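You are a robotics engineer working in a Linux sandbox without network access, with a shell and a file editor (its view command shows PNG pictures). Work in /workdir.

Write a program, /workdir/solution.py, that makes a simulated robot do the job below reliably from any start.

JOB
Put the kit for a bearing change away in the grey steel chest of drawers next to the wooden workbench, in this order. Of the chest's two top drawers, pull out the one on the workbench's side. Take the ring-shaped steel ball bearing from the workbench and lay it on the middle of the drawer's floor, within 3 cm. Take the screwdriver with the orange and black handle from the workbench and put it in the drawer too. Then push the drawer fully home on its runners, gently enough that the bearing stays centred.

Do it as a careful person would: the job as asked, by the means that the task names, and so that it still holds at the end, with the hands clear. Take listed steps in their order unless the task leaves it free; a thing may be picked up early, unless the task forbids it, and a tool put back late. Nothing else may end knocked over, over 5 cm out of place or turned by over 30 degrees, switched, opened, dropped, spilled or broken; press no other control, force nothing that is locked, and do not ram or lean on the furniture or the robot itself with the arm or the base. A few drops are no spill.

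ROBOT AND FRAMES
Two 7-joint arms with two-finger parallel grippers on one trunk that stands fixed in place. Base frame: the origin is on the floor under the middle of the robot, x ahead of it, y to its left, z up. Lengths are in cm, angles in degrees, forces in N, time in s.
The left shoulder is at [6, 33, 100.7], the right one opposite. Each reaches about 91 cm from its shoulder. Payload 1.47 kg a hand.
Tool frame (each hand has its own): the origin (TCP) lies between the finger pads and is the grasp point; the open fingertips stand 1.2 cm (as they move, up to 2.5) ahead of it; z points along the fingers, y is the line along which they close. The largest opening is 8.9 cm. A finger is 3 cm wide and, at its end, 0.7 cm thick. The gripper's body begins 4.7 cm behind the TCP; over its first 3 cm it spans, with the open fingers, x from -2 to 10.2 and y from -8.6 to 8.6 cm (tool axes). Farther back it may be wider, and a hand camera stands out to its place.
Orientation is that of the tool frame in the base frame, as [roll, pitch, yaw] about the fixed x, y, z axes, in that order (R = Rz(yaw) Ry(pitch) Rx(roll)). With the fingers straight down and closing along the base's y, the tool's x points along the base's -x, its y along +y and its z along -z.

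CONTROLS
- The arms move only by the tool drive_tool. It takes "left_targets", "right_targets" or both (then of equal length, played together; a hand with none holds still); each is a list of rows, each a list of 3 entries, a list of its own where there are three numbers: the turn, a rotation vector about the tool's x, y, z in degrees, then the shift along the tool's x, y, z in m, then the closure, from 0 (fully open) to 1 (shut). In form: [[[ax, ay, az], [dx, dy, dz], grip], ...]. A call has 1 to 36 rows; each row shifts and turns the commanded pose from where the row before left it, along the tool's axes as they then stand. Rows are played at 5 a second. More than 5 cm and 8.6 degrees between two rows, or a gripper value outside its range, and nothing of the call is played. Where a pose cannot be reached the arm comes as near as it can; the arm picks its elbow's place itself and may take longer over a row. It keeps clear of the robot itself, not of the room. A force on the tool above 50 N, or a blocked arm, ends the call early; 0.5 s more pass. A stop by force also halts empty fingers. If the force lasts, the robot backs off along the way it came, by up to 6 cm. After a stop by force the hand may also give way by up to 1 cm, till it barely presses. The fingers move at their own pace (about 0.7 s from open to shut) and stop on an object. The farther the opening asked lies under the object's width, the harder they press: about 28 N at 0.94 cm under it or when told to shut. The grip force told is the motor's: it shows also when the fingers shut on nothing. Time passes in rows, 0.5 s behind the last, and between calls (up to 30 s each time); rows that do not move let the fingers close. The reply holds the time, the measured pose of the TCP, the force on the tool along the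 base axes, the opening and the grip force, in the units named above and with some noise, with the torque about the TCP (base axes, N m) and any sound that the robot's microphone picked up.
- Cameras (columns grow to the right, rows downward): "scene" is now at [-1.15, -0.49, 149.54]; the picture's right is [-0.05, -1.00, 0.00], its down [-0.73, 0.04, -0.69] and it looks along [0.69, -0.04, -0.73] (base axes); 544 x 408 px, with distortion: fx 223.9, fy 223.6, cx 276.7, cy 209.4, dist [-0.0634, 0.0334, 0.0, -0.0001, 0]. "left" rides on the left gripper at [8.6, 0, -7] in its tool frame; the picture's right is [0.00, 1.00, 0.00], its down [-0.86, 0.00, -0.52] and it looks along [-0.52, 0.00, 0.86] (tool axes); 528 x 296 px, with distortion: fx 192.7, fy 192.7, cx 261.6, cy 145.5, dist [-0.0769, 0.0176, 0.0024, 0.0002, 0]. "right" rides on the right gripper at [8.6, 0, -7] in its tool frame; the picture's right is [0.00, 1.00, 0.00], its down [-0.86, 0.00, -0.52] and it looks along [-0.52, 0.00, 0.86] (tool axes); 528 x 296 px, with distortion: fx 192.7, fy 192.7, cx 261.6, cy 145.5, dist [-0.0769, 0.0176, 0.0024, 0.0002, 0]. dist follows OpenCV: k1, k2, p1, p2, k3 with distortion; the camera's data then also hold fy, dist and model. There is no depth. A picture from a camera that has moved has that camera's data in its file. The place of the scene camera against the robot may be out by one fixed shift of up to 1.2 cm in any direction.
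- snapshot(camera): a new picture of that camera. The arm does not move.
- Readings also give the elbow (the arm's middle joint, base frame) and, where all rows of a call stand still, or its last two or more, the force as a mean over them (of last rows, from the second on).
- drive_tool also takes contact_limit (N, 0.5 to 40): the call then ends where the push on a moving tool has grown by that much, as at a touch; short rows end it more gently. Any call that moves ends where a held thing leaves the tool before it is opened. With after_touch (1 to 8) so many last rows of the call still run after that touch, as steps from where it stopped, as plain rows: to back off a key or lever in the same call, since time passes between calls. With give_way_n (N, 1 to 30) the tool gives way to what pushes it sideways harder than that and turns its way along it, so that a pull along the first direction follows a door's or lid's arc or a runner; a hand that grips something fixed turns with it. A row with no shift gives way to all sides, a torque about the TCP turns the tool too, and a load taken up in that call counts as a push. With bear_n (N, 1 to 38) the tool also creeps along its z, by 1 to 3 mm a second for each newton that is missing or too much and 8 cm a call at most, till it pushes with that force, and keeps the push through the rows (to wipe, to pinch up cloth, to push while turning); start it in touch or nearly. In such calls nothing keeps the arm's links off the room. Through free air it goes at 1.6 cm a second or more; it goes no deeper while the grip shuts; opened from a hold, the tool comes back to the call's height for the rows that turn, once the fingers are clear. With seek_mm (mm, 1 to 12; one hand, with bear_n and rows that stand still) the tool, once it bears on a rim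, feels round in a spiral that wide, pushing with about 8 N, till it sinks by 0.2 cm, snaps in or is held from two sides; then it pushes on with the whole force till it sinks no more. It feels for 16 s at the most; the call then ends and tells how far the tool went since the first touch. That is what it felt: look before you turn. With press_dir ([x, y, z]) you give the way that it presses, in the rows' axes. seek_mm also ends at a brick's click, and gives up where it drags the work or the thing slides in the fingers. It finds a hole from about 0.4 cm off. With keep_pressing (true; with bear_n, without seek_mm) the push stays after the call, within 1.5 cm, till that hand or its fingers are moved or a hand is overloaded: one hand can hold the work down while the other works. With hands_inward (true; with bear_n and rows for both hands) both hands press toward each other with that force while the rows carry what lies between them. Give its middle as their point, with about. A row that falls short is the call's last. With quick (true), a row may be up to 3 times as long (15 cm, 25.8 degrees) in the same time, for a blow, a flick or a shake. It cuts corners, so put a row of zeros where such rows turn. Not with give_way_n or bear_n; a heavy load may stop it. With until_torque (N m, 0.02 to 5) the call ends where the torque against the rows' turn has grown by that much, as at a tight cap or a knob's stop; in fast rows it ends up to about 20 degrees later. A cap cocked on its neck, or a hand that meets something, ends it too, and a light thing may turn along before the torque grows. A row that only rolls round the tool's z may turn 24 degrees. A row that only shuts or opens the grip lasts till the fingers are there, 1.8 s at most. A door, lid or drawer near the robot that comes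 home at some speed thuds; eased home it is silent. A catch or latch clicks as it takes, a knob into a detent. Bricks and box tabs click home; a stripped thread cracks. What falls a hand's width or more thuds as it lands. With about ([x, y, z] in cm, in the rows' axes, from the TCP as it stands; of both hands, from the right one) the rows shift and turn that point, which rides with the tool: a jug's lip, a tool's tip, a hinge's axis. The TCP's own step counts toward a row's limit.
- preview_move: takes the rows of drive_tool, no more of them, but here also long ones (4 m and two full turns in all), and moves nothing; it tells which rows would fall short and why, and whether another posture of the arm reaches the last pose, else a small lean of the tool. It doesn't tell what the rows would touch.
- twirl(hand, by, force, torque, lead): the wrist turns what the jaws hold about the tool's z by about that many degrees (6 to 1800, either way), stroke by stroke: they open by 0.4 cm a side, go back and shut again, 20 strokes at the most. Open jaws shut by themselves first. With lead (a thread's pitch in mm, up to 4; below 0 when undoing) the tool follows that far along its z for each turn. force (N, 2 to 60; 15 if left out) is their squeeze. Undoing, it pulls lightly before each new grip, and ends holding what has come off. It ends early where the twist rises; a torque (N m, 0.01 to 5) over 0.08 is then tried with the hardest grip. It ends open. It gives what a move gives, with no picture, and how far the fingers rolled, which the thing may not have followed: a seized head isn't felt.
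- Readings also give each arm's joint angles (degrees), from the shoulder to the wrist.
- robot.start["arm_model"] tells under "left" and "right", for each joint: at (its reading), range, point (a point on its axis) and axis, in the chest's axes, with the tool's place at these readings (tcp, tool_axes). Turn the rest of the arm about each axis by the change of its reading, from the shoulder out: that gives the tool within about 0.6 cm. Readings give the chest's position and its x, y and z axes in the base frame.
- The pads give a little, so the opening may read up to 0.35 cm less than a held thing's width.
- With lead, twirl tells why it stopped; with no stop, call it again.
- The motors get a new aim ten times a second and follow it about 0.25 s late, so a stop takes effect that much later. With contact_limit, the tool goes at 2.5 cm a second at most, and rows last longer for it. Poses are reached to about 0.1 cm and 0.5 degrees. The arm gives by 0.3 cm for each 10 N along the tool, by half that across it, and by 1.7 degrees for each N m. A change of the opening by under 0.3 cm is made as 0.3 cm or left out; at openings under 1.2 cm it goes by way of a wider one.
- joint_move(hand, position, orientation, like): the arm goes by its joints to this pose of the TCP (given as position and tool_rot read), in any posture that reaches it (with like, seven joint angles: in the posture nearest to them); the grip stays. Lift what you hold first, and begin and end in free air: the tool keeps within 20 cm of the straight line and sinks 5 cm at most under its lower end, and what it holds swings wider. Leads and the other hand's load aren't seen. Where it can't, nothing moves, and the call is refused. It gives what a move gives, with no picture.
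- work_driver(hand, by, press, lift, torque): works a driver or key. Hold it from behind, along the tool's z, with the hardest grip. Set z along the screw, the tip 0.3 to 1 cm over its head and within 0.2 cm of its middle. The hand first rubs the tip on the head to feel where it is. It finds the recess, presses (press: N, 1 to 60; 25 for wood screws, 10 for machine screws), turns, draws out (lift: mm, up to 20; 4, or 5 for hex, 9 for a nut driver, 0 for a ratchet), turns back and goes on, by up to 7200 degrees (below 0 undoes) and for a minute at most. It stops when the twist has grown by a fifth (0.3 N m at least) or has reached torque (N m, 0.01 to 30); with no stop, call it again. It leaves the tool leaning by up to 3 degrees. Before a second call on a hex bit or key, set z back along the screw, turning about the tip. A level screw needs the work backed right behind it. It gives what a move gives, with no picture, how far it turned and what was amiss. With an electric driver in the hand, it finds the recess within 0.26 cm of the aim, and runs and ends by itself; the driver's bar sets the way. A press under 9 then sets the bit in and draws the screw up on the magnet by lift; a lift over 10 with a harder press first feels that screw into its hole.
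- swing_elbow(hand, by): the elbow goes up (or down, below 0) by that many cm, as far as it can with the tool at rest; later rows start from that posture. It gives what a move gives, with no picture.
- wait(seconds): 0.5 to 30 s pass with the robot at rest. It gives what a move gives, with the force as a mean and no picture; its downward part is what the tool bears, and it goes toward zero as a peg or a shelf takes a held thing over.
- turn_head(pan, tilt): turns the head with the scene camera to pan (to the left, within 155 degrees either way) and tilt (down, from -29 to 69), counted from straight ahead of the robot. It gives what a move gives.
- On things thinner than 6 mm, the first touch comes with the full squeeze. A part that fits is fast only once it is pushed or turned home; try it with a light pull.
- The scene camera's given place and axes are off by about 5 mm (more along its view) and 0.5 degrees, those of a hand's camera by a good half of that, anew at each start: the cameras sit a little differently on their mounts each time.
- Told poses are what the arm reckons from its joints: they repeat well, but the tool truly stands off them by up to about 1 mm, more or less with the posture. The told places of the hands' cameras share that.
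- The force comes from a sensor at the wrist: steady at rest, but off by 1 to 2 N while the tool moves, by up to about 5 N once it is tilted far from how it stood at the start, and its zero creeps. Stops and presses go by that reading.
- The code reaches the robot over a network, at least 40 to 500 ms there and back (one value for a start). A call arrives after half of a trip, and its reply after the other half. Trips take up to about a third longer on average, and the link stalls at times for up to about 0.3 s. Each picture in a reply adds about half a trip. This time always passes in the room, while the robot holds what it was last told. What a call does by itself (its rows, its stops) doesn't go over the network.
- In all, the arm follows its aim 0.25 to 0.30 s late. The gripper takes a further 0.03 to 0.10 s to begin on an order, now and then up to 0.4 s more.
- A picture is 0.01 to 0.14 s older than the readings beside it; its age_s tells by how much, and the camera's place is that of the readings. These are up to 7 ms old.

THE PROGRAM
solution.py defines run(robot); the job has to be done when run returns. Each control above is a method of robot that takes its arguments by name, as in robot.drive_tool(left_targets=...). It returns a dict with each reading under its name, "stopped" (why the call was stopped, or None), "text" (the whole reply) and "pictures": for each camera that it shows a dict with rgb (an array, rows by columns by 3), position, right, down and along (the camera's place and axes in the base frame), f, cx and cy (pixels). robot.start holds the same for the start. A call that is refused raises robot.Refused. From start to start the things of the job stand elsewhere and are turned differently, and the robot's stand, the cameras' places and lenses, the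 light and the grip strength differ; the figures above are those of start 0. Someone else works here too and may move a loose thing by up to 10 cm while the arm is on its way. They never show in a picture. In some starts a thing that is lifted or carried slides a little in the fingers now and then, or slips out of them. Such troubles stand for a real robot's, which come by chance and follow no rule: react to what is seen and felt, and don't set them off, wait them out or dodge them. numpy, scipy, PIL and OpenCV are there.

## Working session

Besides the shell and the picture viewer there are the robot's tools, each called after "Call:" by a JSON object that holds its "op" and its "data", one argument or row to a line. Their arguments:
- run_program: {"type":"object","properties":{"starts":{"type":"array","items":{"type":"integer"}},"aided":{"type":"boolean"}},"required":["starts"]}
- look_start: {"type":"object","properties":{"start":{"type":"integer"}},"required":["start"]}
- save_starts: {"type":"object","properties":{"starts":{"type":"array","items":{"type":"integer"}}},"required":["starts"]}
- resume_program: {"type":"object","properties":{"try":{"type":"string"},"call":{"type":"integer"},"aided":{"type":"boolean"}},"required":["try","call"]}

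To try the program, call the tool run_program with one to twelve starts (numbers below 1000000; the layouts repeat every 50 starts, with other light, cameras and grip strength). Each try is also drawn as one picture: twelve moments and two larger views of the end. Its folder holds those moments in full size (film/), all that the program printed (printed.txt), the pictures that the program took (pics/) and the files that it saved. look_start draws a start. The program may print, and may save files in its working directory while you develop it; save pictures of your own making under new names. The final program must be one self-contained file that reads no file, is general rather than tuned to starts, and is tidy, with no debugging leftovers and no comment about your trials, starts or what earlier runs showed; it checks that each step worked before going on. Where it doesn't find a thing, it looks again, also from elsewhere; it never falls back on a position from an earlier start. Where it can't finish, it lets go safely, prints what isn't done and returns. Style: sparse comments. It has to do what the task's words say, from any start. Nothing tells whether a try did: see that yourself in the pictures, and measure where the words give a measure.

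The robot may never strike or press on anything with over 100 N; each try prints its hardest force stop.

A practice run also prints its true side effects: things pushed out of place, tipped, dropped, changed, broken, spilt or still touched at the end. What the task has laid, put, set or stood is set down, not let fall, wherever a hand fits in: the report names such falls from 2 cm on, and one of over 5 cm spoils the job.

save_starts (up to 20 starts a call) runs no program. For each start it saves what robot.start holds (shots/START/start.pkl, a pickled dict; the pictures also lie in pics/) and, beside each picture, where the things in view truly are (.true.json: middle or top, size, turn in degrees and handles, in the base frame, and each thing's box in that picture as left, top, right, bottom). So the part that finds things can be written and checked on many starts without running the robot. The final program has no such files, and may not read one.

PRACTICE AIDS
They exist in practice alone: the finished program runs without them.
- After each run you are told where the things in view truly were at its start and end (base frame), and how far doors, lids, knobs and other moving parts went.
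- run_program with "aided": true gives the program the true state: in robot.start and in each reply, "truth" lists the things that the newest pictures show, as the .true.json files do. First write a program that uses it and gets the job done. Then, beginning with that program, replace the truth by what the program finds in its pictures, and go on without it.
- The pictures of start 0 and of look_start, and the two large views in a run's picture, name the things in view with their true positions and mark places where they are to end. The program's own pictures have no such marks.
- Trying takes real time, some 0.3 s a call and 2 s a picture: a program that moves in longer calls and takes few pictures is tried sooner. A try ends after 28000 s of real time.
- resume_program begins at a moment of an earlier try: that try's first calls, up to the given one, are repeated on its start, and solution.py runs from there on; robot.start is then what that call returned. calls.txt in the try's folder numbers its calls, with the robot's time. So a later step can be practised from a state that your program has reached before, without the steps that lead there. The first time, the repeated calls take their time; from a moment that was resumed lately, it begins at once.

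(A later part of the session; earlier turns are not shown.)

Call:
{"op": "run_program", "data": {
  "starts": [162,212,222,225,227,229,233,236,240,245,204,206],
  "aided": false
}}

```text
start 162: the program ran to its end; ended at 193 s after 108 calls; force stops 0; side effects: none; picture: runs/034_start162/film.png
truly, at the start (base frame, cm): spares chest pull wheel drawer middle [56.5, 35.3, 75.2], slid to 0.0 (shut 0.0, open 33.7); ball bearing middle [66.5, -22.5, 90.6], turned 132.0 degrees; cross screwdriver middle [75.2, -5.4, 91.5], turned 169.0 degrees; pull wheel middle [51.6, 46.0, 91.4], turned -45.0 degrees; pull wheel middle [45.2, 52.3, 91.4], turned -45.0 degrees
truly, at the end (base frame, cm): spares chest pull wheel drawer middle [56.5, 35.3, 75.2], slid to -0.0 (shut 0.0, open 33.7); ball bearing middle [62.0, 40.4, 70.0], turned 173.0 degrees; cross screwdriver middle [60.3, 30.5, 70.9], turned 166.0 degrees; pull wheel middle [38.9, 58.7, 91.4], turned -45.0 degrees; pull wheel middle [45.2, 52.3, 91.4], turned -45.0 degrees; pull wheel middle [47.4, 61.5, 91.4], turned -45.0 degrees; sample tote middle [48.1, 55.2, 92.0], turned -45.0 degrees
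truly, parts that move: spares chest pull wheel drawer slides from 0 (shut) to 337 (open) mm: 0 at the start, 0 to 224 on the way, -0 at the end; spares chest relay drawer slides from 0 (shut) to 337 (open) mm: 0 at the start, 0 to 0 on the way, 0 at the end; spares chest coding foil reel drawer slides from 0 (shut) to 337 (open) mm: 0 at the start, 0 to 0 on the way, 0 at the end; spares chest seal jaw drawer slides from 0 (shut) to 337 (open) mm: 0 at the start, 0 to 0 on the way, 0 at the end
Done: the bearing and the screwdriver are in the drawer, and it is shut.

start 212: the program ran to its end; ended at 202 s after 126 calls; force stops 0; side effects: none; picture: runs/034_start212/film.png
truly, at the start (base frame, cm): spares chest pull wheel drawer middle [56.5, 35.3, 75.2], slid to 0.0 (shut 0.0, open 33.7); ball bearing middle [66.5, -22.5, 90.6], turned 132.0 degrees; cross screwdriver middle [75.2, -5.4, 91.5], turned 169.0 degrees; pull wheel middle [51.6, 46.0, 91.4], turned -45.0 degrees; pull wheel middle [45.2, 52.3, 91.4], turned -45.0 degrees
truly, at the end (base frame, cm): spares chest pull wheel drawer middle [56.5, 35.3, 75.2], slid to -0.0 (shut 0.0, open 33.7); ball bearing middle [62.0, 40.4, 70.0], turned -169.0 degrees; cross screwdriver middle [60.2, 30.3, 70.9], turned 166.0 degrees; pull wheel middle [38.9, 58.7, 91.4], turned -45.0 degrees; pull wheel middle [45.2, 52.3, 91.4], turned -45.0 degrees; pull wheel middle [47.4, 61.5, 91.4], turned -45.0 degrees; sample tote middle [48.1, 55.2, 92.0], turned -45.0 degrees
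truly, parts that move: spares chest pull wheel drawer slides from 0 (shut) to 337 (open) mm: 0 at the start, 0 to 225 on the way, -0 at the end; spares chest relay drawer slides from 0 (shut) to 337 (open) mm: 0 at the start, 0 to 0 on the way, 0 at the end; spares chest coding foil reel drawer slides from 0 (shut) to 337 (open) mm: 0 at the start, 0 to 0 on the way, 0 at the end; spares chest seal jaw drawer slides from 0 (shut) to 337 (open) mm: 0 at the start, 0 to 0 on the way, 0 at the end
Done: the bearing and the screwdriver are in the drawer, and it is shut.

start 222: the program ran to its end; ended at 291 s after 132 calls; force stops 0; side effects: none; picture: runs/034_start222/film.png
truly, at the start (base frame, cm): spares chest pull wheel drawer middle [84.9, 25.0, 75.2], slid to 0.0 (shut 0.0, open 33.7); ball bearing middle [54.3, -18.8, 90.6], turned 105.0 degrees; cross screwdriver middle [63.1, -28.7, 91.5], turned 180.0 degrees
truly, at the end (base frame, cm): spares chest pull wheel drawer middle [84.9, 25.0, 75.2], slid to -0.0 (shut 0.0, open 33.7); ball bearing middle [93.0, 24.7, 70.0], turned 151.0 degrees; cross screwdriver middle [88.6, 17.0, 70.9], turned 0.0 degrees
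truly, parts that move: spares chest pull wheel drawer slides from 0 (shut) to 337 (open) mm: 0 at the start, 0 to 310.6 on the way, -0 at the end; spares chest relay drawer slides from 0 (shut) to 337 (open) mm: 0 at the start, 0 to 0 on the way, 0 at the end; spares chest coding foil reel drawer slides from 0 (shut) to 337 (open) mm: 0 at the start, 0 to 0 on the way, 0 at the end; spares chest seal jaw drawer slides from 0 (shut) to 337 (open) mm: 0 at the start, 0 to 0 on the way, 0 at the end
Done: the bearing and the screwdriver are in the drawer, and it is shut.

start 225: the program ran to its end; ended at 254 s after 126 calls; force stops 0; side effects: none; picture: runs/034_start225/film.png
truly, at the start (base frame, cm): spares chest pull wheel drawer middle [69.9, 20.0, 75.2], slid to 0.0 (shut 0.0, open 33.7); ball bearing middle [58.7, -27.3, 90.6], turned 139.0 degrees; cross screwdriver middle [72.3, -33.8, 91.5], turned 145.0 degrees
truly, at the end (base frame, cm): spares chest pull wheel drawer middle [69.9, 20.0, 75.2], slid to -0.0 (shut 0.0, open 33.7); ball bearing middle [78.4, 19.4, 70.0], turned 156.0 degrees; cross screwdriver middle [69.4, 11.8, 70.9], turned 1.0 degrees
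truly, parts that move: spares chest pull wheel drawer slides from 0 (shut) to 337 (open) mm: 0 at the start, 0 to 309.4 on the way, -0 at the end; spares chest relay drawer slides from 0 (shut) to 337 (open) mm: 0 at the start, 0 to 0 on the way, 0 at the end; spares chest coding foil reel drawer slides from 0 (shut) to 337 (open) mm: 0 at the start, 0 to 0 on the way, 0 at the end
Done: the bearing and the screwdriver are in the drawer, and it is shut.

start 227: the program ran to its end; ended at 243 s after 138 calls; force stops 0; side effects: none; picture: runs/034_start227/film.png
truly, at the start (base frame, cm): spares chest pull wheel drawer middle [84.9, 35.0, 75.2], slid to 0.0 (shut 0.0, open 33.7); ball bearing middle [65.4, 2.4, 90.6], turned 83.0 degrees; cross screwdriver middle [55.8, -35.1, 91.5], turned 78.0 degrees
truly, at the end (base frame, cm): spares chest pull wheel drawer middle [84.9, 35.0, 75.2], slid to 0.0 (shut 0.0, open 33.7); ball bearing middle [93.0, 34.9, 70.0], turned 83.0 degrees; cross screwdriver middle [81.0, 32.1, 70.9], turned 118.0 degrees
truly, parts that move: spares chest pull wheel drawer slides from 0 (shut) to 337 (open) mm: 0 at the start, 0 to 314.3 on the way, 0 at the end; spares chest relay drawer slides from 0 (shut) to 337 (open) mm: 0 at the start, 0 to 0 on the way, 0 at the end; spares chest seal jaw drawer slides from 0 (shut) to 337 (open) mm: 0 at the start, 0 to 0 on the way, 0 at the end; spares chest coding foil reel drawer slides from 0 (shut) to 337 (open) mm: 0 at the start, 0 to 0 on the way, 0 at the end
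Done: the bearing and the screwdriver are in the drawer, and it is shut.

start 229: the program ran to its end; ended at 242 s after 127 calls; force stops 0; side effects: none; picture: runs/034_start229/film.png
truly, at the start (base frame, cm): spares chest pull wheel drawer middle [69.9, 25.0, 75.2], slid to 0.0 (shut 0.0, open 33.7); ball bearing middle [61.7, -12.0, 90.6], turned 25.0 degrees; cross screwdriver middle [55.2, -29.1, 91.5], turned 68.0 degrees
truly, at the end (base frame, cm): spares chest pull wheel drawer middle [69.9, 25.0, 75.2], slid to 0.0 (shut 0.0, open 33.7); ball bearing middle [78.4, 24.5, 70.0], turned 27.0 degrees; cross screwdriver middle [69.1, 17.1, 70.9], turned 1.0 degrees; adjustable spanner middle [46.3, -50.0, 90.8], turned -5.0 degrees
truly, parts that move: spares chest pull wheel drawer slides from 0 (shut) to 337 (open) mm: 0 at the start, 0 to 309 on the way, 0 at the end; spares chest relay drawer slides from 0 (shut) to 337 (open) mm: 0 at the start, 0 to 0 on the way, 0 at the end; spares chest coding foil reel drawer slides from 0 (shut) to 337 (open) mm: 0 at the start, 0 to 0 on the way, 0 at the end
Done: the bearing and the screwdriver are in the drawer, and it is shut.

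start 233: the program ran to its end; ended at 214 s after 125 calls; force stops 0; side effects: none; picture: runs/034_start233/film.png
truly, at the start (base frame, cm): spares chest pull wheel drawer middle [64.9, 20.0, 75.2], slid to 0.0 (shut 0.0, open 33.7); ball bearing middle [53.8, -12.9, 90.6], turned 99.0 degrees; cross screwdriver middle [63.1, -29.1, 91.5], turned -9.0 degrees
truly, at the end (base frame, cm): spares chest pull wheel drawer middle [64.9, 20.0, 75.2], slid to 0.0 (shut 0.0, open 33.7); ball bearing middle [73.7, 19.9, 70.0], turned 147.0 degrees; cross screwdriver middle [64.2, 27.7, 70.9], turned 1.0 degrees
truly, parts that move: spares chest pull wheel drawer slides from 0 (shut) to 337 (open) mm: 0 at the start, 0 to 254.2 on the way, 0 at the end; spares chest relay drawer slides from 0 (shut) to 337 (open) mm: 0 at the start, 0 to 0 on the way, 0 at the end; spares chest coding foil reel drawer slides from 0 (shut) to 337 (open) mm: 0 at the start, 0 to 0 on the way, 0 at the end; spares chest seal jaw drawer slides from 0 (shut) to 337 (open) mm: 0 at the start, 0 to 0 on the way, 0 at the end
Done: the bearing and the screwdriver are in the drawer, and it is shut.

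start 236: the program ran to its end; ended at 269 s after 161 calls; force stops 0; side effects: none; picture: runs/034_start236/film.png
truly, at the start (base frame, cm): spares chest pull wheel drawer middle [69.9, 30.0, 75.2], slid to 0.0 (shut 0.0, open 33.7); ball bearing middle [38.6, -21.5, 90.6], turned -145.0 degrees; cross screwdriver middle [60.1, -8.0, 91.5], turned -26.0 degrees; pull wheel middle [74.0, 41.0, 91.4], turned -90.0 degrees; pull wheel middle [74.0, 50.0, 91.4], turned -90.0 degrees
truly, at the end (base frame, cm): spares chest pull wheel drawer middle [69.9, 30.0, 75.2], slid to -0.0 (shut 0.0, open 33.7); ball bearing middle [78.3, 29.1, 70.0], turned -131.0 degrees; cross screwdriver middle [69.3, 21.5, 70.9], turned 0.0 degrees
truly, parts that move: spares chest pull wheel drawer slides from 0 (shut) to 337 (open) mm: 0 at the start, 0 to 281.2 on the way, -0 at the end; spares chest relay drawer slides from 0 (shut) to 337 (open) mm: 0 at the start, 0 to 0 on the way, 0 at the end; spares chest coding foil reel drawer slides from 0 (shut) to 337 (open) mm: 0 at the start, 0 to 0 on the way, 0 at the end
The ball bearing slipped out of the fingers; looking for it.
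Done: the bearing and the screwdriver are in the drawer, and it is shut.

start 240: the program ran to its end; ended at 265 s after 132 calls; force stops 0; side effects: none; picture: runs/034_start240/film.png
truly, at the start (base frame, cm): spares chest pull wheel drawer middle [56.5, 35.3, 75.2], slid to 0.0 (shut 0.0, open 33.7); ball bearing middle [65.0, -21.7, 90.6], turned 156.0 degrees; cross screwdriver middle [70.1, -5.9, 91.5], turned 85.0 degrees; pull wheel middle [51.6, 46.0, 91.4], turned -45.0 degrees; pull wheel middle [45.3, 52.3, 91.4], turned -45.0 degrees; sample tote middle [48.1, 55.2, 92.0], turned -45.0 degrees; pull wheel middle [54.4, 54.4, 91.4], turned -45.0 degrees; pull wheel middle [38.9, 58.7, 91.4], turned -45.0 degrees; pull wheel middle [47.4, 61.5, 91.4], turned -45.0 degrees
truly, at the end (base frame, cm): spares chest pull wheel drawer middle [56.5, 35.3, 75.2], slid to -0.0 (shut 0.0, open 33.7); ball bearing middle [62.3, 40.6, 70.0], turned -129.0 degrees; cross screwdriver middle [57.6, 27.7, 70.9], turned 164.0 degrees; pull wheel middle [38.9, 58.7, 91.4], turned -45.0 degrees; pull wheel middle [45.3, 52.3, 91.4], turned -45.0 degrees; pull wheel middle [47.4, 61.5, 91.4], turned -45.0 degrees; sample tote middle [48.1, 55.2, 92.0], turned -45.0 degrees
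truly, parts that move: spares chest pull wheel drawer slides from 0 (shut) to 337 (open) mm: 0 at the start, 0 to 225.9 on the way, -0 at the end; spares chest relay drawer slides from 0 (shut) to 337 (open) mm: 0 at the start, 0 to 0 on the way, 0 at the end; spares chest coding foil reel drawer slides from 0 (shut) to 337 (open) mm: 0 at the start, 0 to 0 on the way, 0 at the end; spares chest seal jaw drawer slides from 0 (shut) to 337 (open) mm: 0 at the start, 0 to 0 on the way, 0 at the end
The ball bearing slipped out of the fingers; looking for it.
Done: the bearing and the screwdriver are in the drawer, and it is shut.

start 245: the program ran to its end; ended at 213 s after 130 calls; force stops 0; side effects: none; picture: runs/034_start245/film.png
truly, at the start (base frame, cm): spares chest pull wheel drawer middle [56.5, 35.3, 75.2], slid to 0.0 (shut 0.0, open 33.7); ball bearing middle [67.0, -21.9, 90.6], turned 28.0 degrees; cross screwdriver middle [83.4, 3.3, 91.5], turned 74.0 degrees; pull wheel middle [51.6, 46.0, 91.4], turned -45.0 degrees; pull wheel middle [45.3, 52.3, 91.4], turned -45.0 degrees; sample tote middle [48.1, 55.2, 92.0], turned -45.0 degrees; pull wheel middle [54.4, 54.4, 91.4], turned -45.0 degrees; pull wheel middle [38.9, 58.7, 91.4], turned -45.0 degrees
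truly, at the end (base frame, cm): spares chest pull wheel drawer middle [56.5, 35.3, 75.2], slid to -0.0 (shut 0.0, open 33.7); ball bearing middle [61.9, 40.5, 70.0], turned 87.0 degrees; spares chest pull wheel drawer tray top [62.2, 41.0, 69.4], turned -45.0 degrees; cross screwdriver middle [52.2, 39.0, 70.9], turned -76.0 degrees; pull wheel middle [38.9, 58.7, 91.4], turned -45.0 degrees; pull wheel middle [45.3, 52.3, 91.4], turned -45.0 degrees; pull wheel middle [47.4, 61.5, 91.4], turned -45.0 degrees; sample tote middle [48.1, 55.2, 92.0], turned -45.0 degrees
truly, parts that move: spares chest pull wheel drawer slides from 0 (shut) to 337 (open) mm: 0 at the start, 0 to 224.2 on the way, -0 at the end; spares chest relay drawer slides from 0 (shut) to 337 (open) mm: 0 at the start, 0 to 0 on the way, 0 at the end; spares chest coding foil reel drawer slides from 0 (shut) to 337 (open) mm: 0 at the start, 0 to 0 on the way, 0 at the end; spares chest seal jaw drawer slides from 0 (shut) to 337 (open) mm: 0 at the start, 0 to 0 on the way, 0 at the end; spares chest cartridge heater drawer slides from 0 (shut) to 337 (open) mm: 0 at the start, 0 to 0 on the way, 0 at the end
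Done: the bearing and the screwdriver are in the drawer, and it is shut.

start 204: the program ran to its end; ended at 242 s after 144 calls; force stops 0; side effects: none; picture: runs/034_start204/film.png
truly, at the start (base frame, cm): spares chest pull wheel drawer middle [64.9, 25.0, 75.2], slid to 0.0 (shut 0.0, open 33.7); ball bearing middle [36.8, -12.2, 90.6], turned -33.0 degrees; cross screwdriver middle [70.6, -26.5, 91.5], turned 10.0 degrees
truly, at the end (base frame, cm): spares chest pull wheel drawer middle [64.9, 25.0, 75.2], slid to 0.0 (shut 0.0, open 33.7); ball bearing middle [72.8, 24.2, 70.0], turned -67.0 degrees; cross screwdriver middle [64.1, 16.4, 70.9], turned -2.0 degrees
truly, parts that move: spares chest pull wheel drawer slides from 0 (shut) to 337 (open) mm: 0 at the start, 0 to 263.4 on the way, 0 at the end; spares chest relay drawer slides from 0 (shut) to 337 (open) mm: 0 at the start, 0 to 0 on the way, 0 at the end; spares chest coding foil reel drawer slides from 0 (shut) to 337 (open) mm: 0 at the start, 0 to 0 on the way, 0 at the end; spares chest seal jaw drawer slides from 0 (shut) to 337 (open) mm: 0 at the start, 0 to 0 on the way, 0 at the end
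The ball bearing slipped out of the fingers; looking for it.
Done: the bearing and the screwdriver are in the drawer, and it is shut.

start 206: the program ran to its end; ended at 237 s after 122 calls; force stops 0; side effects: none; picture: runs/034_start206/film.png
truly, at the start (base frame, cm): spares chest pull wheel drawer middle [64.9, 30.0, 75.2], slid to 0.0 (shut 0.0, open 33.7); ball bearing middle [35.6, -8.7, 90.6], turned -168.0 degrees; cross screwdriver middle [66.9, -43.4, 91.5], turned -77.0 degrees
truly, at the end (base frame, cm): spares chest pull wheel drawer middle [64.9, 30.0, 75.2], slid to 0.0 (shut 0.0, open 33.7); ball bearing middle [74.2, 29.8, 70.0], turned -168.0 degrees; cross screwdriver middle [64.9, 21.7, 70.9], turned -2.0 degrees; hex key middle [50.0, -60.0, 90.2], turned -70.0 degrees
truly, parts that move: spares chest pull wheel drawer slides from 0 (shut) to 337 (open) mm: 0 at the start, 0 to 263.7 on the way, 0 at the end; spares chest relay drawer slides from 0 (shut) to 337 (open) mm: 0 at the start, 0 to 0 on the way, 0 at the end; spares chest coding foil reel drawer slides from 0 (shut) to 337 (open) mm: 0 at the start, 0 to 0 on the way, 0 at the end; spares chest seal jaw drawer slides from 0 (shut) to 337 (open) mm: 0 at the start, 0 to 0 on the way, 0 at the end
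Done: the bearing and the screwdriver are in the drawer, and it is shut.
```

View /workdir/runs/034_start236/film.png

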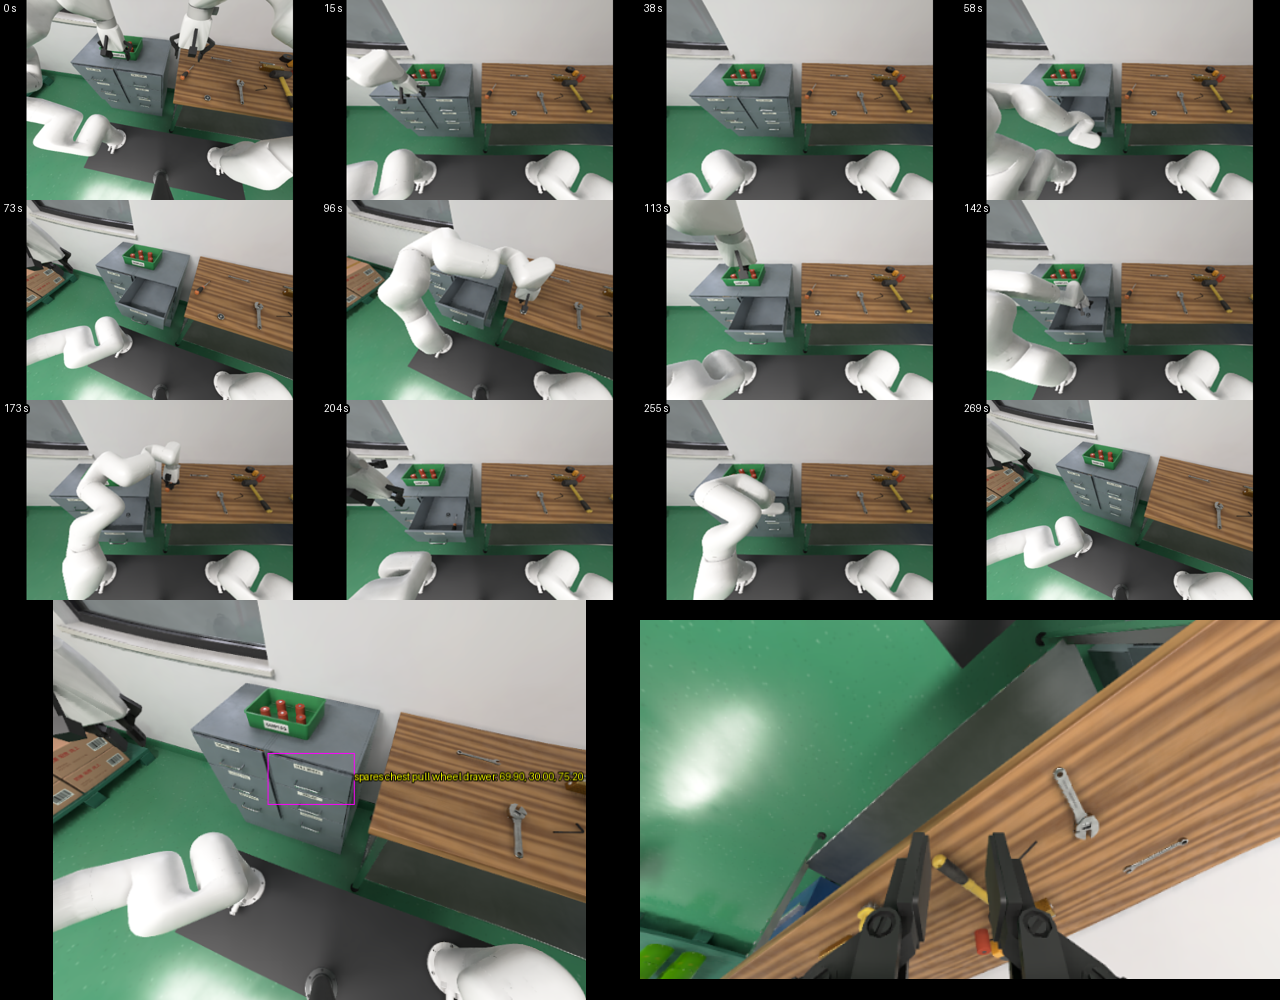

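Call:
{"op": "run_program", "data": {
  "starts": [1076,1009,308,313,314,317,320,323,332,335,337,348],
  "aided": false
}}

```text
start 1076: the program ran to its end; ended at 214 s after 115 calls; force stops 0; side effects: none; picture: runs/035_start1076/film.png
truly, at the start (base frame, cm): spares chest pull wheel drawer middle [69.9, 25.0, 75.2], slid to 0.0 (shut 0.0, open 33.7); ball bearing middle [57.2, -17.5, 90.6], turned -27.0 degrees; cross screwdriver middle [74.0, -21.3, 91.5], turned -133.0 degrees
truly, at the end (base frame, cm): spares chest pull wheel drawer middle [69.9, 25.0, 75.2], slid to -0.0 (shut 0.0, open 33.7); ball bearing middle [78.6, 25.0, 70.0], turned -26.0 degrees; cross screwdriver middle [70.5, 17.0, 70.9], turned -178.0 degrees
truly, parts that move: spares chest pull wheel drawer slides from 0 (shut) to 337 (open) mm: 0 at the start, 0 to 312.4 on the way, -0 at the end; spares chest relay drawer slides from 0 (shut) to 337 (open) mm: 0 at the start, 0 to 0 on the way, 0 at the end; spares chest coding foil reel drawer slides from 0 (shut) to 337 (open) mm: 0 at the start, 0 to 0 on the way, 0 at the end
Done: the bearing and the screwdriver are in the drawer, and it is shut.

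start 1009: the program ran to its end; ended at 214 s after 125 calls; force stops 0; side effects: none; picture: runs/035_start1009/film.png
truly, at the start (base frame, cm): spares chest pull wheel drawer middle [69.9, 25.0, 75.2], slid to 0.0 (shut 0.0, open 33.7); ball bearing middle [50.6, -18.1, 90.6], turned 107.0 degrees; cross screwdriver middle [70.8, -21.2, 91.5], turned 95.0 degrees; adjustable spanner middle [55.0, -40.4, 90.8], turned -5.0 degrees; pull wheel middle [74.0, 36.0, 91.4], turned -90.0 degrees
truly, at the end (base frame, cm): spares chest pull wheel drawer middle [69.9, 25.0, 75.2], slid to -0.0 (shut 0.0, open 33.7); cross screwdriver middle [70.3, 16.9, 70.2], turned -180.0 degrees
truly, parts that move: spares chest pull wheel drawer slides from 0 (shut) to 337 (open) mm: 0 at the start, 0 to 313.9 on the way, -0 at the end; spares chest relay drawer slides from 0 (shut) to 337 (open) mm: 0 at the start, 0 to 0 on the way, 0 at the end; spares chest coding foil reel drawer slides from 0 (shut) to 337 (open) mm: 0 at the start, 0 to 0 on the way, 0 at the end
Done: the bearing and the screwdriver are in the drawer, and it is shut.

start 308: the program ran to its end; ended at 313 s after 196 calls; force stops 0; side effects: none; picture: runs/035_start308/film.png
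truly, at the start (base frame, cm): spares chest pull wheel drawer middle [64.9, 25.0, 75.2], slid to 0.0 (shut 0.0, open 33.7); ball bearing middle [39.8, -11.4, 90.6], turned -98.0 degrees; cross screwdriver middle [35.4, -32.5, 91.5], turned -62.0 degrees
truly, at the end (base frame, cm): spares chest pull wheel drawer middle [64.9, 25.0, 75.2], slid to 0.0 (shut 0.0, open 33.7); ball bearing middle [73.1, 24.7, 70.0], turned -87.0 degrees; cross screwdriver middle [64.0, 18.5, 70.9], turned -31.0 degrees; adjustable spanner middle [44.5, -50.0, 90.8], turned -5.0 degrees
truly, parts that move: spares chest pull wheel drawer slides from 0 (shut) to 337 (open) mm: 0 at the start, 0 to 262.4 on the way, 0 at the end; spares chest relay drawer slides from 0 (shut) to 337 (open) mm: 0 at the start, 0 to 0 on the way, 0 at the end; spares chest coding foil reel drawer slides from 0 (shut) to 337 (open) mm: 0 at the start, 0 to 0 on the way, 0 at the end; spares chest seal jaw drawer slides from 0 (shut) to 337 (open) mm: 0 at the start, 0 to 0 on the way, 0 at the end
The ball bearing slipped out of the fingers; looking for it.
The ball bearing slipped out of the fingers; looking for it.
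The screwdriver slipped out of the fingers; looking for it.
Done: the bearing and the screwdriver are in the drawer, and it is shut.

start 313: the program ran to its end; ended at 329 s after 180 calls; force stops 0; side effects: none; picture: runs/035_start313/film.png
truly, at the start (base frame, cm): spares chest pull wheel drawer middle [64.9, 25.0, 75.2], slid to 0.0 (shut 0.0, open 33.7); ball bearing middle [53.9, -10.5, 90.6], turned -74.0 degrees; cross screwdriver middle [46.8, -29.0, 91.5], turned -48.0 degrees
truly, at the end (base frame, cm): spares chest pull wheel drawer middle [64.9, 25.0, 75.2], slid to -0.0 (shut 0.0, open 33.7); cross screwdriver middle [64.6, 17.2, 70.9], turned 0.0 degrees; adjustable spanner middle [41.4, -50.0, 90.8], turned -5.0 degrees
truly, parts that move: spares chest pull wheel drawer slides from 0 (shut) to 337 (open) mm: 0 at the start, 0 to 262.7 on the way, -0 at the end; spares chest relay drawer slides from 0 (shut) to 337 (open) mm: 0 at the start, 0 to 0 on the way, 0 at the end; spares chest coding foil reel drawer slides from 0 (shut) to 337 (open) mm: 0 at the start, 0 to 0 on the way, 0 at the end; spares chest seal jaw drawer slides from 0 (shut) to 337 (open) mm: 0 at the start, 0 to 0 on the way, 0 at the end
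The screwdriver slipped out of the fingers; looking for it.
The screwdriver slipped out of the fingers; looking for it.
Done: the bearing and the screwdriver are in the drawer, and it is shut.

start 314: the program ran to its end; ended at 229 s after 137 calls; force stops 0; side effects: none; picture: runs/035_start314/film.png
truly, at the start (base frame, cm): spares chest pull wheel drawer middle [69.9, 25.0, 75.2], slid to 0.0 (shut 0.0, open 33.7); ball bearing middle [43.0, -7.6, 90.6], turned -50.0 degrees; cross screwdriver middle [55.3, -24.3, 91.5], turned 146.0 degrees
truly, at the end (base frame, cm): spares chest pull wheel drawer middle [69.9, 25.0, 75.2], slid to -0.0 (shut 0.0, open 33.7); ball bearing middle [78.8, 24.9, 70.0], turned -31.0 degrees; cross screwdriver middle [68.5, 12.8, 70.2], turned 167.0 degrees
truly, parts that move: spares chest pull wheel drawer slides from 0 (shut) to 337 (open) mm: 0 at the start, 0 to 316.5 on the way, -0 at the end; spares chest relay drawer slides from 0 (shut) to 337 (open) mm: 0 at the start, 0 to 0 on the way, 0 at the end; spares chest coding foil reel drawer slides from 0 (shut) to 337 (open) mm: 0 at the start, 0 to 0 on the way, 0 at the end
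The ball bearing slipped out of the fingers; looking for it.
The screwdriver slipped out of the fingers; looking for it.
The screwdriver slipped into its place and cannot be taken up again.
Done: the bearing and the screwdriver are in the drawer, and it is shut.

start 317: the program ran to its end; ended at 229 s after 127 calls; force stops 0; side effects: none; picture: runs/035_start317/film.png
truly, at the start (base frame, cm): spares chest pull wheel drawer middle [64.9, 30.0, 75.2], slid to 0.0 (shut 0.0, open 33.7); ball bearing middle [51.2, -12.6, 90.6], turned 59.0 degrees; cross screwdriver middle [42.1, -21.6, 91.5], turned 0.0 degrees; pull wheel middle [69.0, 41.0, 91.4], turned -90.0 degrees; pull wheel middle [69.0, 50.0, 91.4], turned -90.0 degrees; sample tote middle [73.0, 50.0, 92.0], turned -90.0 degrees; pull wheel middle [77.0, 45.0, 91.4], turned -90.0 degrees
truly, at the end (base frame, cm): spares chest pull wheel drawer middle [64.9, 30.0, 75.2], slid to -0.0 (shut 0.0, open 33.7); ball bearing middle [73.3, 30.1, 70.0], turned 106.0 degrees; cross screwdriver middle [64.9, 22.4, 70.9], turned 0.0 degrees; adjustable spanner middle [47.0, -45.0, 90.8], turned -5.0 degrees; hex key middle [50.0, -60.0, 90.2], turned -70.0 degrees
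truly, parts that move: spares chest pull wheel drawer slides from 0 (shut) to 337 (open) mm: 0 at the start, 0 to 264 on the way, -0 at the end; spares chest relay drawer slides from 0 (shut) to 337 (open) mm: 0 at the start, 0 to 0 on the way, 0 at the end; spares chest coding foil reel drawer slides from 0 (shut) to 337 (open) mm: 0 at the start, 0 to 0 on the way, 0 at the end; spares chest seal jaw drawer slides from 0 (shut) to 337 (open) mm: 0 at the start, 0 to 0 on the way, 0 at the end
Done: the bearing and the screwdriver are in the drawer, and it is shut.

start 320: the program ran to its end; ended at 330 s after 159 calls; force stops 0; side effects: none; picture: runs/035_start320/film.png
truly, at the start (base frame, cm): spares chest pull wheel drawer middle [69.9, 20.0, 75.2], slid to 0.0 (shut 0.0, open 33.7); ball bearing middle [58.9, -30.5, 90.6], turned -104.0 degrees; cross screwdriver middle [68.9, -40.6, 91.5], turned 92.0 degrees; pull wheel middle [74.0, 31.0, 91.4], turned -90.0 degrees
truly, at the end (base frame, cm): spares chest pull wheel drawer middle [69.9, 20.0, 75.2], slid to -0.0 (shut 0.0, open 33.7)
truly, parts that move: spares chest pull wheel drawer slides from 0 (shut) to 337 (open) mm: 0 at the start, 0 to 311.2 on the way, -0 at the end; spares chest relay drawer slides from 0 (shut) to 337 (open) mm: 0 at the start, 0 to 0 on the way, 0 at the end; spares chest coding foil reel drawer slides from 0 (shut) to 337 (open) mm: 0 at the start, 0 to 0 on the way, 0 at the end; spares chest seal jaw drawer slides from 0 (shut) to 337 (open) mm: 0 at the start, 0 to 0 on the way, 0 at the end
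Done: the bearing and the screwdriver are in the drawer, and it is shut.

start 323: the program ran to its end; ended at 308 s after 176 calls; force stops 0; side effects: none; picture: runs/035_start323/film.png
truly, at the start (base frame, cm): spares chest pull wheel drawer middle [64.9, 25.0, 75.2], slid to 0.0 (shut 0.0, open 33.7); ball bearing middle [53.4, -11.0, 90.6], turned -80.0 degrees; cross screwdriver middle [34.8, -19.7, 91.5], turned -149.0 degrees
truly, at the end (base frame, cm): spares chest pull wheel drawer middle [64.9, 25.0, 75.2], slid to -0.0 (shut 0.0, open 33.7); ball bearing middle [73.8, 24.7, 70.0], turned -102.0 degrees; cross screwdriver middle [64.5, 17.3, 70.7], turned 4.0 degrees; adjustable spanner middle [42.6, -50.0, 90.8], turned -5.0 degrees
truly, parts that move: spares chest pull wheel drawer slides from 0 (shut) to 337 (open) mm: 0 at the start, 0 to 263.6 on the way, -0 at the end; spares chest relay drawer slides from 0 (shut) to 337 (open) mm: 0 at the start, 0 to 0 on the way, 0 at the end; spares chest coding foil reel drawer slides from 0 (shut) to 337 (open) mm: 0 at the start, 0 to 0 on the way, 0 at the end; spares chest seal jaw drawer slides from 0 (shut) to 337 (open) mm: 0 at the start, 0 to 0 on the way, 0 at the end
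The ball bearing slipped out of the fingers; looking for it.
The ball bearing slipped out of the fingers; looking for it.
The screwdriver slipped out of the fingers; looking for it.
Done: the bearing and the screwdriver are in the drawer, and it is shut.

start 332: the program ran to its end; ended at 207 s after 116 calls; force stops 0; side effects: none; picture: runs/035_start332/film.png
truly, at the start (base frame, cm): spares chest pull wheel drawer middle [64.9, 25.0, 75.2], slid to 0.0 (shut 0.0, open 33.7); ball bearing middle [59.6, -14.4, 90.6], turned 41.0 degrees; cross screwdriver middle [48.3, -36.9, 91.5], turned 145.0 degrees
truly, at the end (base frame, cm): spares chest pull wheel drawer middle [64.9, 25.0, 75.2], slid to -0.0 (shut 0.0, open 33.7); ball bearing middle [73.2, 25.0, 70.0], turned 41.0 degrees; cross screwdriver middle [64.6, 17.0, 70.9], turned -1.0 degrees; adjustable spanner middle [46.6, -50.0, 90.8], turned -5.0 degrees
truly, parts that move: spares chest pull wheel drawer slides from 0 (shut) to 337 (open) mm: 0 at the start, 0 to 263.7 on the way, -0 at the end; spares chest relay drawer slides from 0 (shut) to 337 (open) mm: 0 at the start, 0 to 0 on the way, 0 at the end; spares chest coding foil reel drawer slides from 0 (shut) to 337 (open) mm: 0 at the start, 0 to 0 on the way, 0 at the end; spares chest seal jaw drawer slides from 0 (shut) to 337 (open) mm: 0 at the start, 0 to 0 on the way, 0 at the end
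Done: the bearing and the screwdriver are in the drawer, and it is shut.

start 335: the program ran to its end; ended at 298 s after 173 calls; force stops 0; side effects: none; picture: runs/035_start335/film.png
truly, at the start (base frame, cm): spares chest pull wheel drawer middle [64.9, 25.0, 75.2], slid to 0.0 (shut 0.0, open 33.7); ball bearing middle [34.5, -9.4, 90.6], turned -122.0 degrees; cross screwdriver middle [55.5, -34.4, 91.5], turned 151.0 degrees
truly, at the end (base frame, cm): spares chest pull wheel drawer middle [64.9, 25.0, 75.2], slid to 0.01 (shut 0.0, open 33.7); ball bearing middle [73.1, 24.7, 70.0], turned -104.0 degrees; cross screwdriver middle [64.8, 17.0, 71.0], turned 3.0 degrees; adjustable spanner middle [41.8, -50.0, 90.8], turned -5.0 degrees
truly, parts that move: spares chest pull wheel drawer slides from 0 (shut) to 337 (open) mm: 0 at the start, 0 to 262.3 on the way, 0.1 at the end; spares chest relay drawer slides from 0 (shut) to 337 (open) mm: 0 at the start, 0 to 0 on the way, 0 at the end; spares chest coding foil reel drawer slides from 0 (shut) to 337 (open) mm: 0 at the start, 0 to 0 on the way, 0 at the end; spares chest seal jaw drawer slides from 0 (shut) to 337 (open) mm: 0 at the start, 0 to 0 on the way, 0 at the end
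The screwdriver slipped out of the fingers; looking for it.
The screwdriver slipped out of the fingers; looking for it.
Done: the bearing and the screwdriver are in the drawer, and it is shut.

start 337: the program ran to its end; ended at 350 s after 195 calls; force stops 0; side effects: none; picture: runs/035_start337/film.png
truly, at the start (base frame, cm): spares chest pull wheel drawer middle [69.9, 20.0, 75.2], slid to 0.0 (shut 0.0, open 33.7); ball bearing middle [45.2, -20.9, 90.6], turned 75.0 degrees; cross screwdriver middle [57.6, -32.8, 91.5], turned 151.0 degrees
truly, at the end (base frame, cm): spares chest pull wheel drawer middle [69.9, 20.0, 75.2], slid to -0.0 (shut 0.0, open 33.7); ball bearing middle [78.2, 20.2, 70.0], turned 73.0 degrees; cross screwdriver middle [70.0, 12.2, 70.9], turned -178.0 degrees
truly, parts that move: spares chest pull wheel drawer slides from 0 (shut) to 337 (open) mm: 0 at the start, 0 to 311.2 on the way, -0 at the end; spares chest relay drawer slides from 0 (shut) to 337 (open) mm: 0 at the start, 0 to 0 on the way, 0 at the end; spares chest coding foil reel drawer slides from 0 (shut) to 337 (open) mm: 0 at the start, 0 to 0 on the way, 0 at the end
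The screwdriver slipped out of the fingers; looking for it.
The screwdriver slipped out of the fingers; looking for it.
The screwdriver slipped out of the fingers; looking for it.
Done: the bearing and the screwdriver are in the drawer, and it is shut.

start 348: the program ran to its end; ended at 258 s after 142 calls; force stops 0; side effects: none; picture: runs/035_start348/film.png
truly, at the start (base frame, cm): spares chest pull wheel drawer middle [69.9, 25.0, 75.2], slid to 0.0 (shut 0.0, open 33.7); ball bearing middle [66.7, -27.1, 90.6], turned 69.0 degrees; cross screwdriver middle [46.9, -36.1, 91.5], turned -147.0 degrees
truly, at the end (base frame, cm): spares chest pull wheel drawer middle [69.9, 25.0, 75.2], slid to -0.0 (shut 0.0, open 33.7); ball bearing middle [78.7, 24.9, 70.0], turned 71.0 degrees; cross screwdriver middle [64.8, 23.2, 70.9], turned -120.0 degrees
truly, parts that move: spares chest pull wheel drawer slides from 0 (shut) to 337 (open) mm: 0 at the start, 0 to 315.1 on the way, -0 at the end; spares chest relay drawer slides from 0 (shut) to 337 (open) mm: 0 at the start, 0 to 0 on the way, 0 at the end; spares chest coding foil reel drawer slides from 0 (shut) to 337 (open) mm: 0 at the start, 0 to 0 on the way, 0 at the end
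The ball bearing slipped out of the fingers; looking for it.
Done: the bearing and the screwdriver are in the drawer, and it is shut.
```

```bash
cd /workdir/runs && for s in 1009 313 320 314; do echo "== $s"; ls 035_start$s 035_start$s/film | tr '\n' ' '; echo; ls 035_start$s/pics | grep png | tr '\n' ' '; echo; cat 035_start$s/printed.txt; tail -3 035_start$s/calls.txt | cut -c1-200; done
```

```text
== 1009
035_start1009: calls.txt film film.png pics printed.txt solution.py  035_start1009/film: 00_0s.png 01_15s.png 02_30s.png 03_48s.png 04_64s.png 05_78s.png 06_95s.png 07_116s.png 08_133s.png 09_164s.png 10_198s.png 11_214s.png 
000_left.png 000_right.png 000_scene.png 014_scene.png 019_left.png 054_scene.png 060_right.png 062_right.png 078_right.png 085_right.png 088_right.png 096_scene.png 103_right.png 106_right.png 119_right.png 124_right.png 153_scene.png 
Done: the bearing and the screwdriver are in the drawer, and it is shut.
123 212.9 s turn_head
124 213.9 s wait
125 214.0 s snapshot
== 313
035_start313: calls.txt film film.png pics printed.txt solution.py  035_start313/film: 00_0s.png 01_17s.png 02_39s.png 03_56s.png 04_77s.png 05_102s.png 06_134s.png 07_163s.png 08_208s.png 09_230s.png 10_285s.png 11_329s.png 
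000_left.png 000_right.png 000_scene.png 011_scene.png 016_left.png 050_scene.png 057_right.png 059_right.png 074_right.png 085_right.png 088_right.png 108_scene.png 111_scene.png 114_left.png 123_left.png 125_left.png 142_scene.png 145_scene.png 148_left.png 156_left.png 158_left.png 171_left.png 186_right.png 214_scene.png 
The screwdriver slipped out of the fingers; looking for it.
The screwdriver slipped out of the fingers; looking for it.
Done: the bearing and the screwdriver are in the drawer, and it is shut.
178 326.9 s turn_head
179 328.2 s wait
180 328.4 s snapshot
== 320
035_start320: calls.txt film film.png pics printed.txt solution.py  035_start320/film: 00_0s.png 01_19s.png 02_37s.png 03_62s.png 04_84s.png 05_110s.png 06_133s.png 07_168s.png 08_207s.png 09_246s.png 10_290s.png 11_330s.png 
000_left.png 000_right.png 000_scene.png 015_scene.png 020_left.png 054_scene.png 060_right.png 063_right.png 078_right.png 087_right.png 089_right.png 097_scene.png 104_right.png 107_right.png 117_scene.png 124_right.png 127_right.png 137_scene.png 144_right.png 146_right.png 159_right.png 165_right.png 193_scene.png 
Done: the bearing and the screwdriver are in the drawer, and it is shut.
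157 328.2 s turn_head
158 329.6 s wait
159 329.9 s snapshot
== 314
035_start314: calls.txt film film.png pics printed.txt solution.py  035_start314/film: 00_0s.png 01_12s.png 02_30s.png 03_48s.png 04_62s.png 05_80s.png 06_98s.png 07_119s.png 08_147s.png 09_173s.png 10_206s.png 11_229s.png 
000_left.png 000_right.png 000_scene.png 011_scene.png 016_left.png 050_scene.png 056_right.png 059_right.png 076_scene.png 086_left.png 088_left.png 101_left.png 114_right.png 116_right.png 130_scene.png 133_left.png 164_scene.png 
The ball bearing slipped out of the fingers; looking for it.
The screwdriver slipped out of the fingers; looking for it.
The screwdriver slipped into its place and cannot be taken up again.
Done: the bearing and the screwdriver are in the drawer, and it is shut.
135 227.5 s turn_head
136 228.6 s wait
137 228.7 s snapshot
```

```bash
cd /workdir && sed -n 305,420p src/f_job.py; cat build_final.sh build.sh
```

```text
            return False
        error = (body.pose(hand)[0] - p) @ r[:, 1] / (site.inward @ r[:, 1])
        if site.pulled == 0:
            site.origin = site.origin + error * site.inward
        else:
            site.pulled -= error
        print('DBG! bar', plan.hand, plan.tag, round(plan.score, 1), 'short', round(short, 2), 'error', round(error, 2), site.origin, round(site.pulled, 2))
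        return True

    def holds_bar(self, hand):
        return abs(self.body.opening(hand) - BAR_DIAMETER) < 0.45

    def let_go_of_handle(self, hand):
        self.body.move(hand, [self.body.pose(hand)], speed=5.0, loaded=True)
        self.body.grip(hand, HANDLE_OPENING)
        self.way_out[hand] = handle_approach(self.site, self.body.pose(hand))[-2::-1]
        self.withdraw(hand)
        self.check_travel()

    def slide(self, hand, by, speed):
        """Moves the held drawer outward by so much, checking the hold on the way. False if it ended early."""
        body, site = self.body, self.site
        parts = int(np.ceil(abs(by) / 8))
        for _ in range(parts):
            start = body.pose(hand)[0]
            free = body.shift(hand, -by / parts * site.inward, speed=speed, loaded=True)
            if not self.holds_bar(hand):
                return False
            site.pulled += (start - body.pose(hand)[0]) @ site.inward
            print('DBG slide', round(by, 2), round(site.pulled, 2), np.round(site.axes() @ body.force(hand), 1), body.opening(hand))
            if not free:
                return False
        return True

    def open_drawer(self):
        site = self.site
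        goal = site.room_to_pull()
        for nudge in (-1.0, 2.0, -1.0, 0.0):
            # Some reach is kept in hand, so that the bar can be taken again for closing.
            while (plan := self.enter_for_slide(goal + 0.7, 3)) is None:
                goal -= 1.0
                if goal < FLOOR_MIDDLE - 3:
                    raise Trouble("no arm can pull the drawer out")
            taken = self.take_handle(plan)
            if taken:
                goal = min(goal + 0.2, site.room_to_pull())
                way = goal - site.pulled
                past_catch = min(way, 5.0)
                if self.slide(plan.hand, past_catch, 2.0):
                    self.slide(plan.hand, way - past_catch, 7.0)
            self.let_go_of_handle(plan.hand)
            if site.pulled > min(goal - 1.0, 26.0):
                return
            if site.pulled < 1.2:
                site.pulled = 0.0
                site.origin = site.origin + (not taken) * nudge * site.inward
        raise Trouble("the drawer did not come out")

    def push_home(self, hand):
        """Eases the held drawer in till it stands firm at its stop."""
        body, site = self.body, self.site
        idle = body.force(hand)
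        free = self.slide(hand, min(3.0 - site.pulled, 0), 5.0) and self.slide(hand, -site.pulled - 0.5, 0.8)
        for _ in range(12):
            push = (idle - body.force(hand)) @ site.inward
            print('DBG push', round(push, 1), round(site.pulled, 2))
            if not free or push > 38:
                break
            if push > 18 and site.pulled < 0.3:
                return True
            free = self.slide(hand, -0.5, 0.8)
        return False

    def close_drawer(self):
        for _ in range(4):
            plan = self.enter_for_slide(0.0, 8)
            if plan is None:
                raise Trouble("no arm can push the drawer home")
            home = self.take_handle(plan) and self.push_home(plan.hand)
            self.let_go_of_handle(plan.hand)
            if home and self.site.pulled < 0.5:
                return
        raise Trouble("the drawer did not go fully home")

    # -- the kit

    def clutter_round(self, kit, sighting, picture):
        if sighting.place[2] == BENCH_TOP:
            return bench_clutter(picture, self.site, kit.outline(sighting.place, sighting.yaw))
        return self.drawer_clutter(kit)

    def drawer_clutter(self, kit):
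        others = [thing.outline(s.place, s.yaw) for thing, s in self.stowed.items() if thing is not kit]
        return Clutter(np.vstack(others) if others else [], FLOOR_HEIGHT + TOOLS_HEIGHT)

    def pick_routes(self, kit, hand, style, sighting):
        yaws = np.arange(0, 360, 15.0) if kit.is_round else [sighting.yaw]
        shoulder = self.body.arms[hand].shoulder
        choices = [(yaw, roll) for yaw in yaws for roll in kit.rolls]
        routes = [approach(kit.grasp(sighting.place, yaw, style, roll), shoulder) for yaw, roll in choices]
        return routes, np.array([style.cost + 0.0015 * style.lean ** 2 + 0.008 * roll ** 2 for _, roll in choices])

    def place_routes(self, kit, hand, style, targets):
        shoulder = self.body.arms[hand].shoulder
        choices = [(target, roll, follow) for target in targets for roll in kit.rolls for follow in (1.0, 0.6)]
        routes = [approach(kit.grasp(target.place, target.yaw, style, roll), shoulder, CARRY_HEIGHT, follow)
                  for target, roll, follow in choices]
        return routes, np.array([target.cost + 0.005 * roll ** 2 for target, roll, _ in choices])

    def plan_carry(self, q, placings):
        """The best way from the posture q, at the thing, to one of the placings; None if there is none."""
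        planner = placings[0][0].planner
        p, r = planner.arm.forward(q)[:2]
        back = r[:, 2] / r[2, 2]
        low, high = p + 3.5 * back, p + np.clip(CARRY_HEIGHT - p[2], 0, 10) * back
        top = high + max(CARRY_HEIGHT - high[2], 0) * UP
#!/bin/bash
cd /workdir; cat src/[a-f]_*.py | grep -v DBG > solution.py
#!/bin/bash
cd /workdir; cat src/[a-f]_*.py > dev/sol.py; cat src/[a-g]_*.py > solution.py
```

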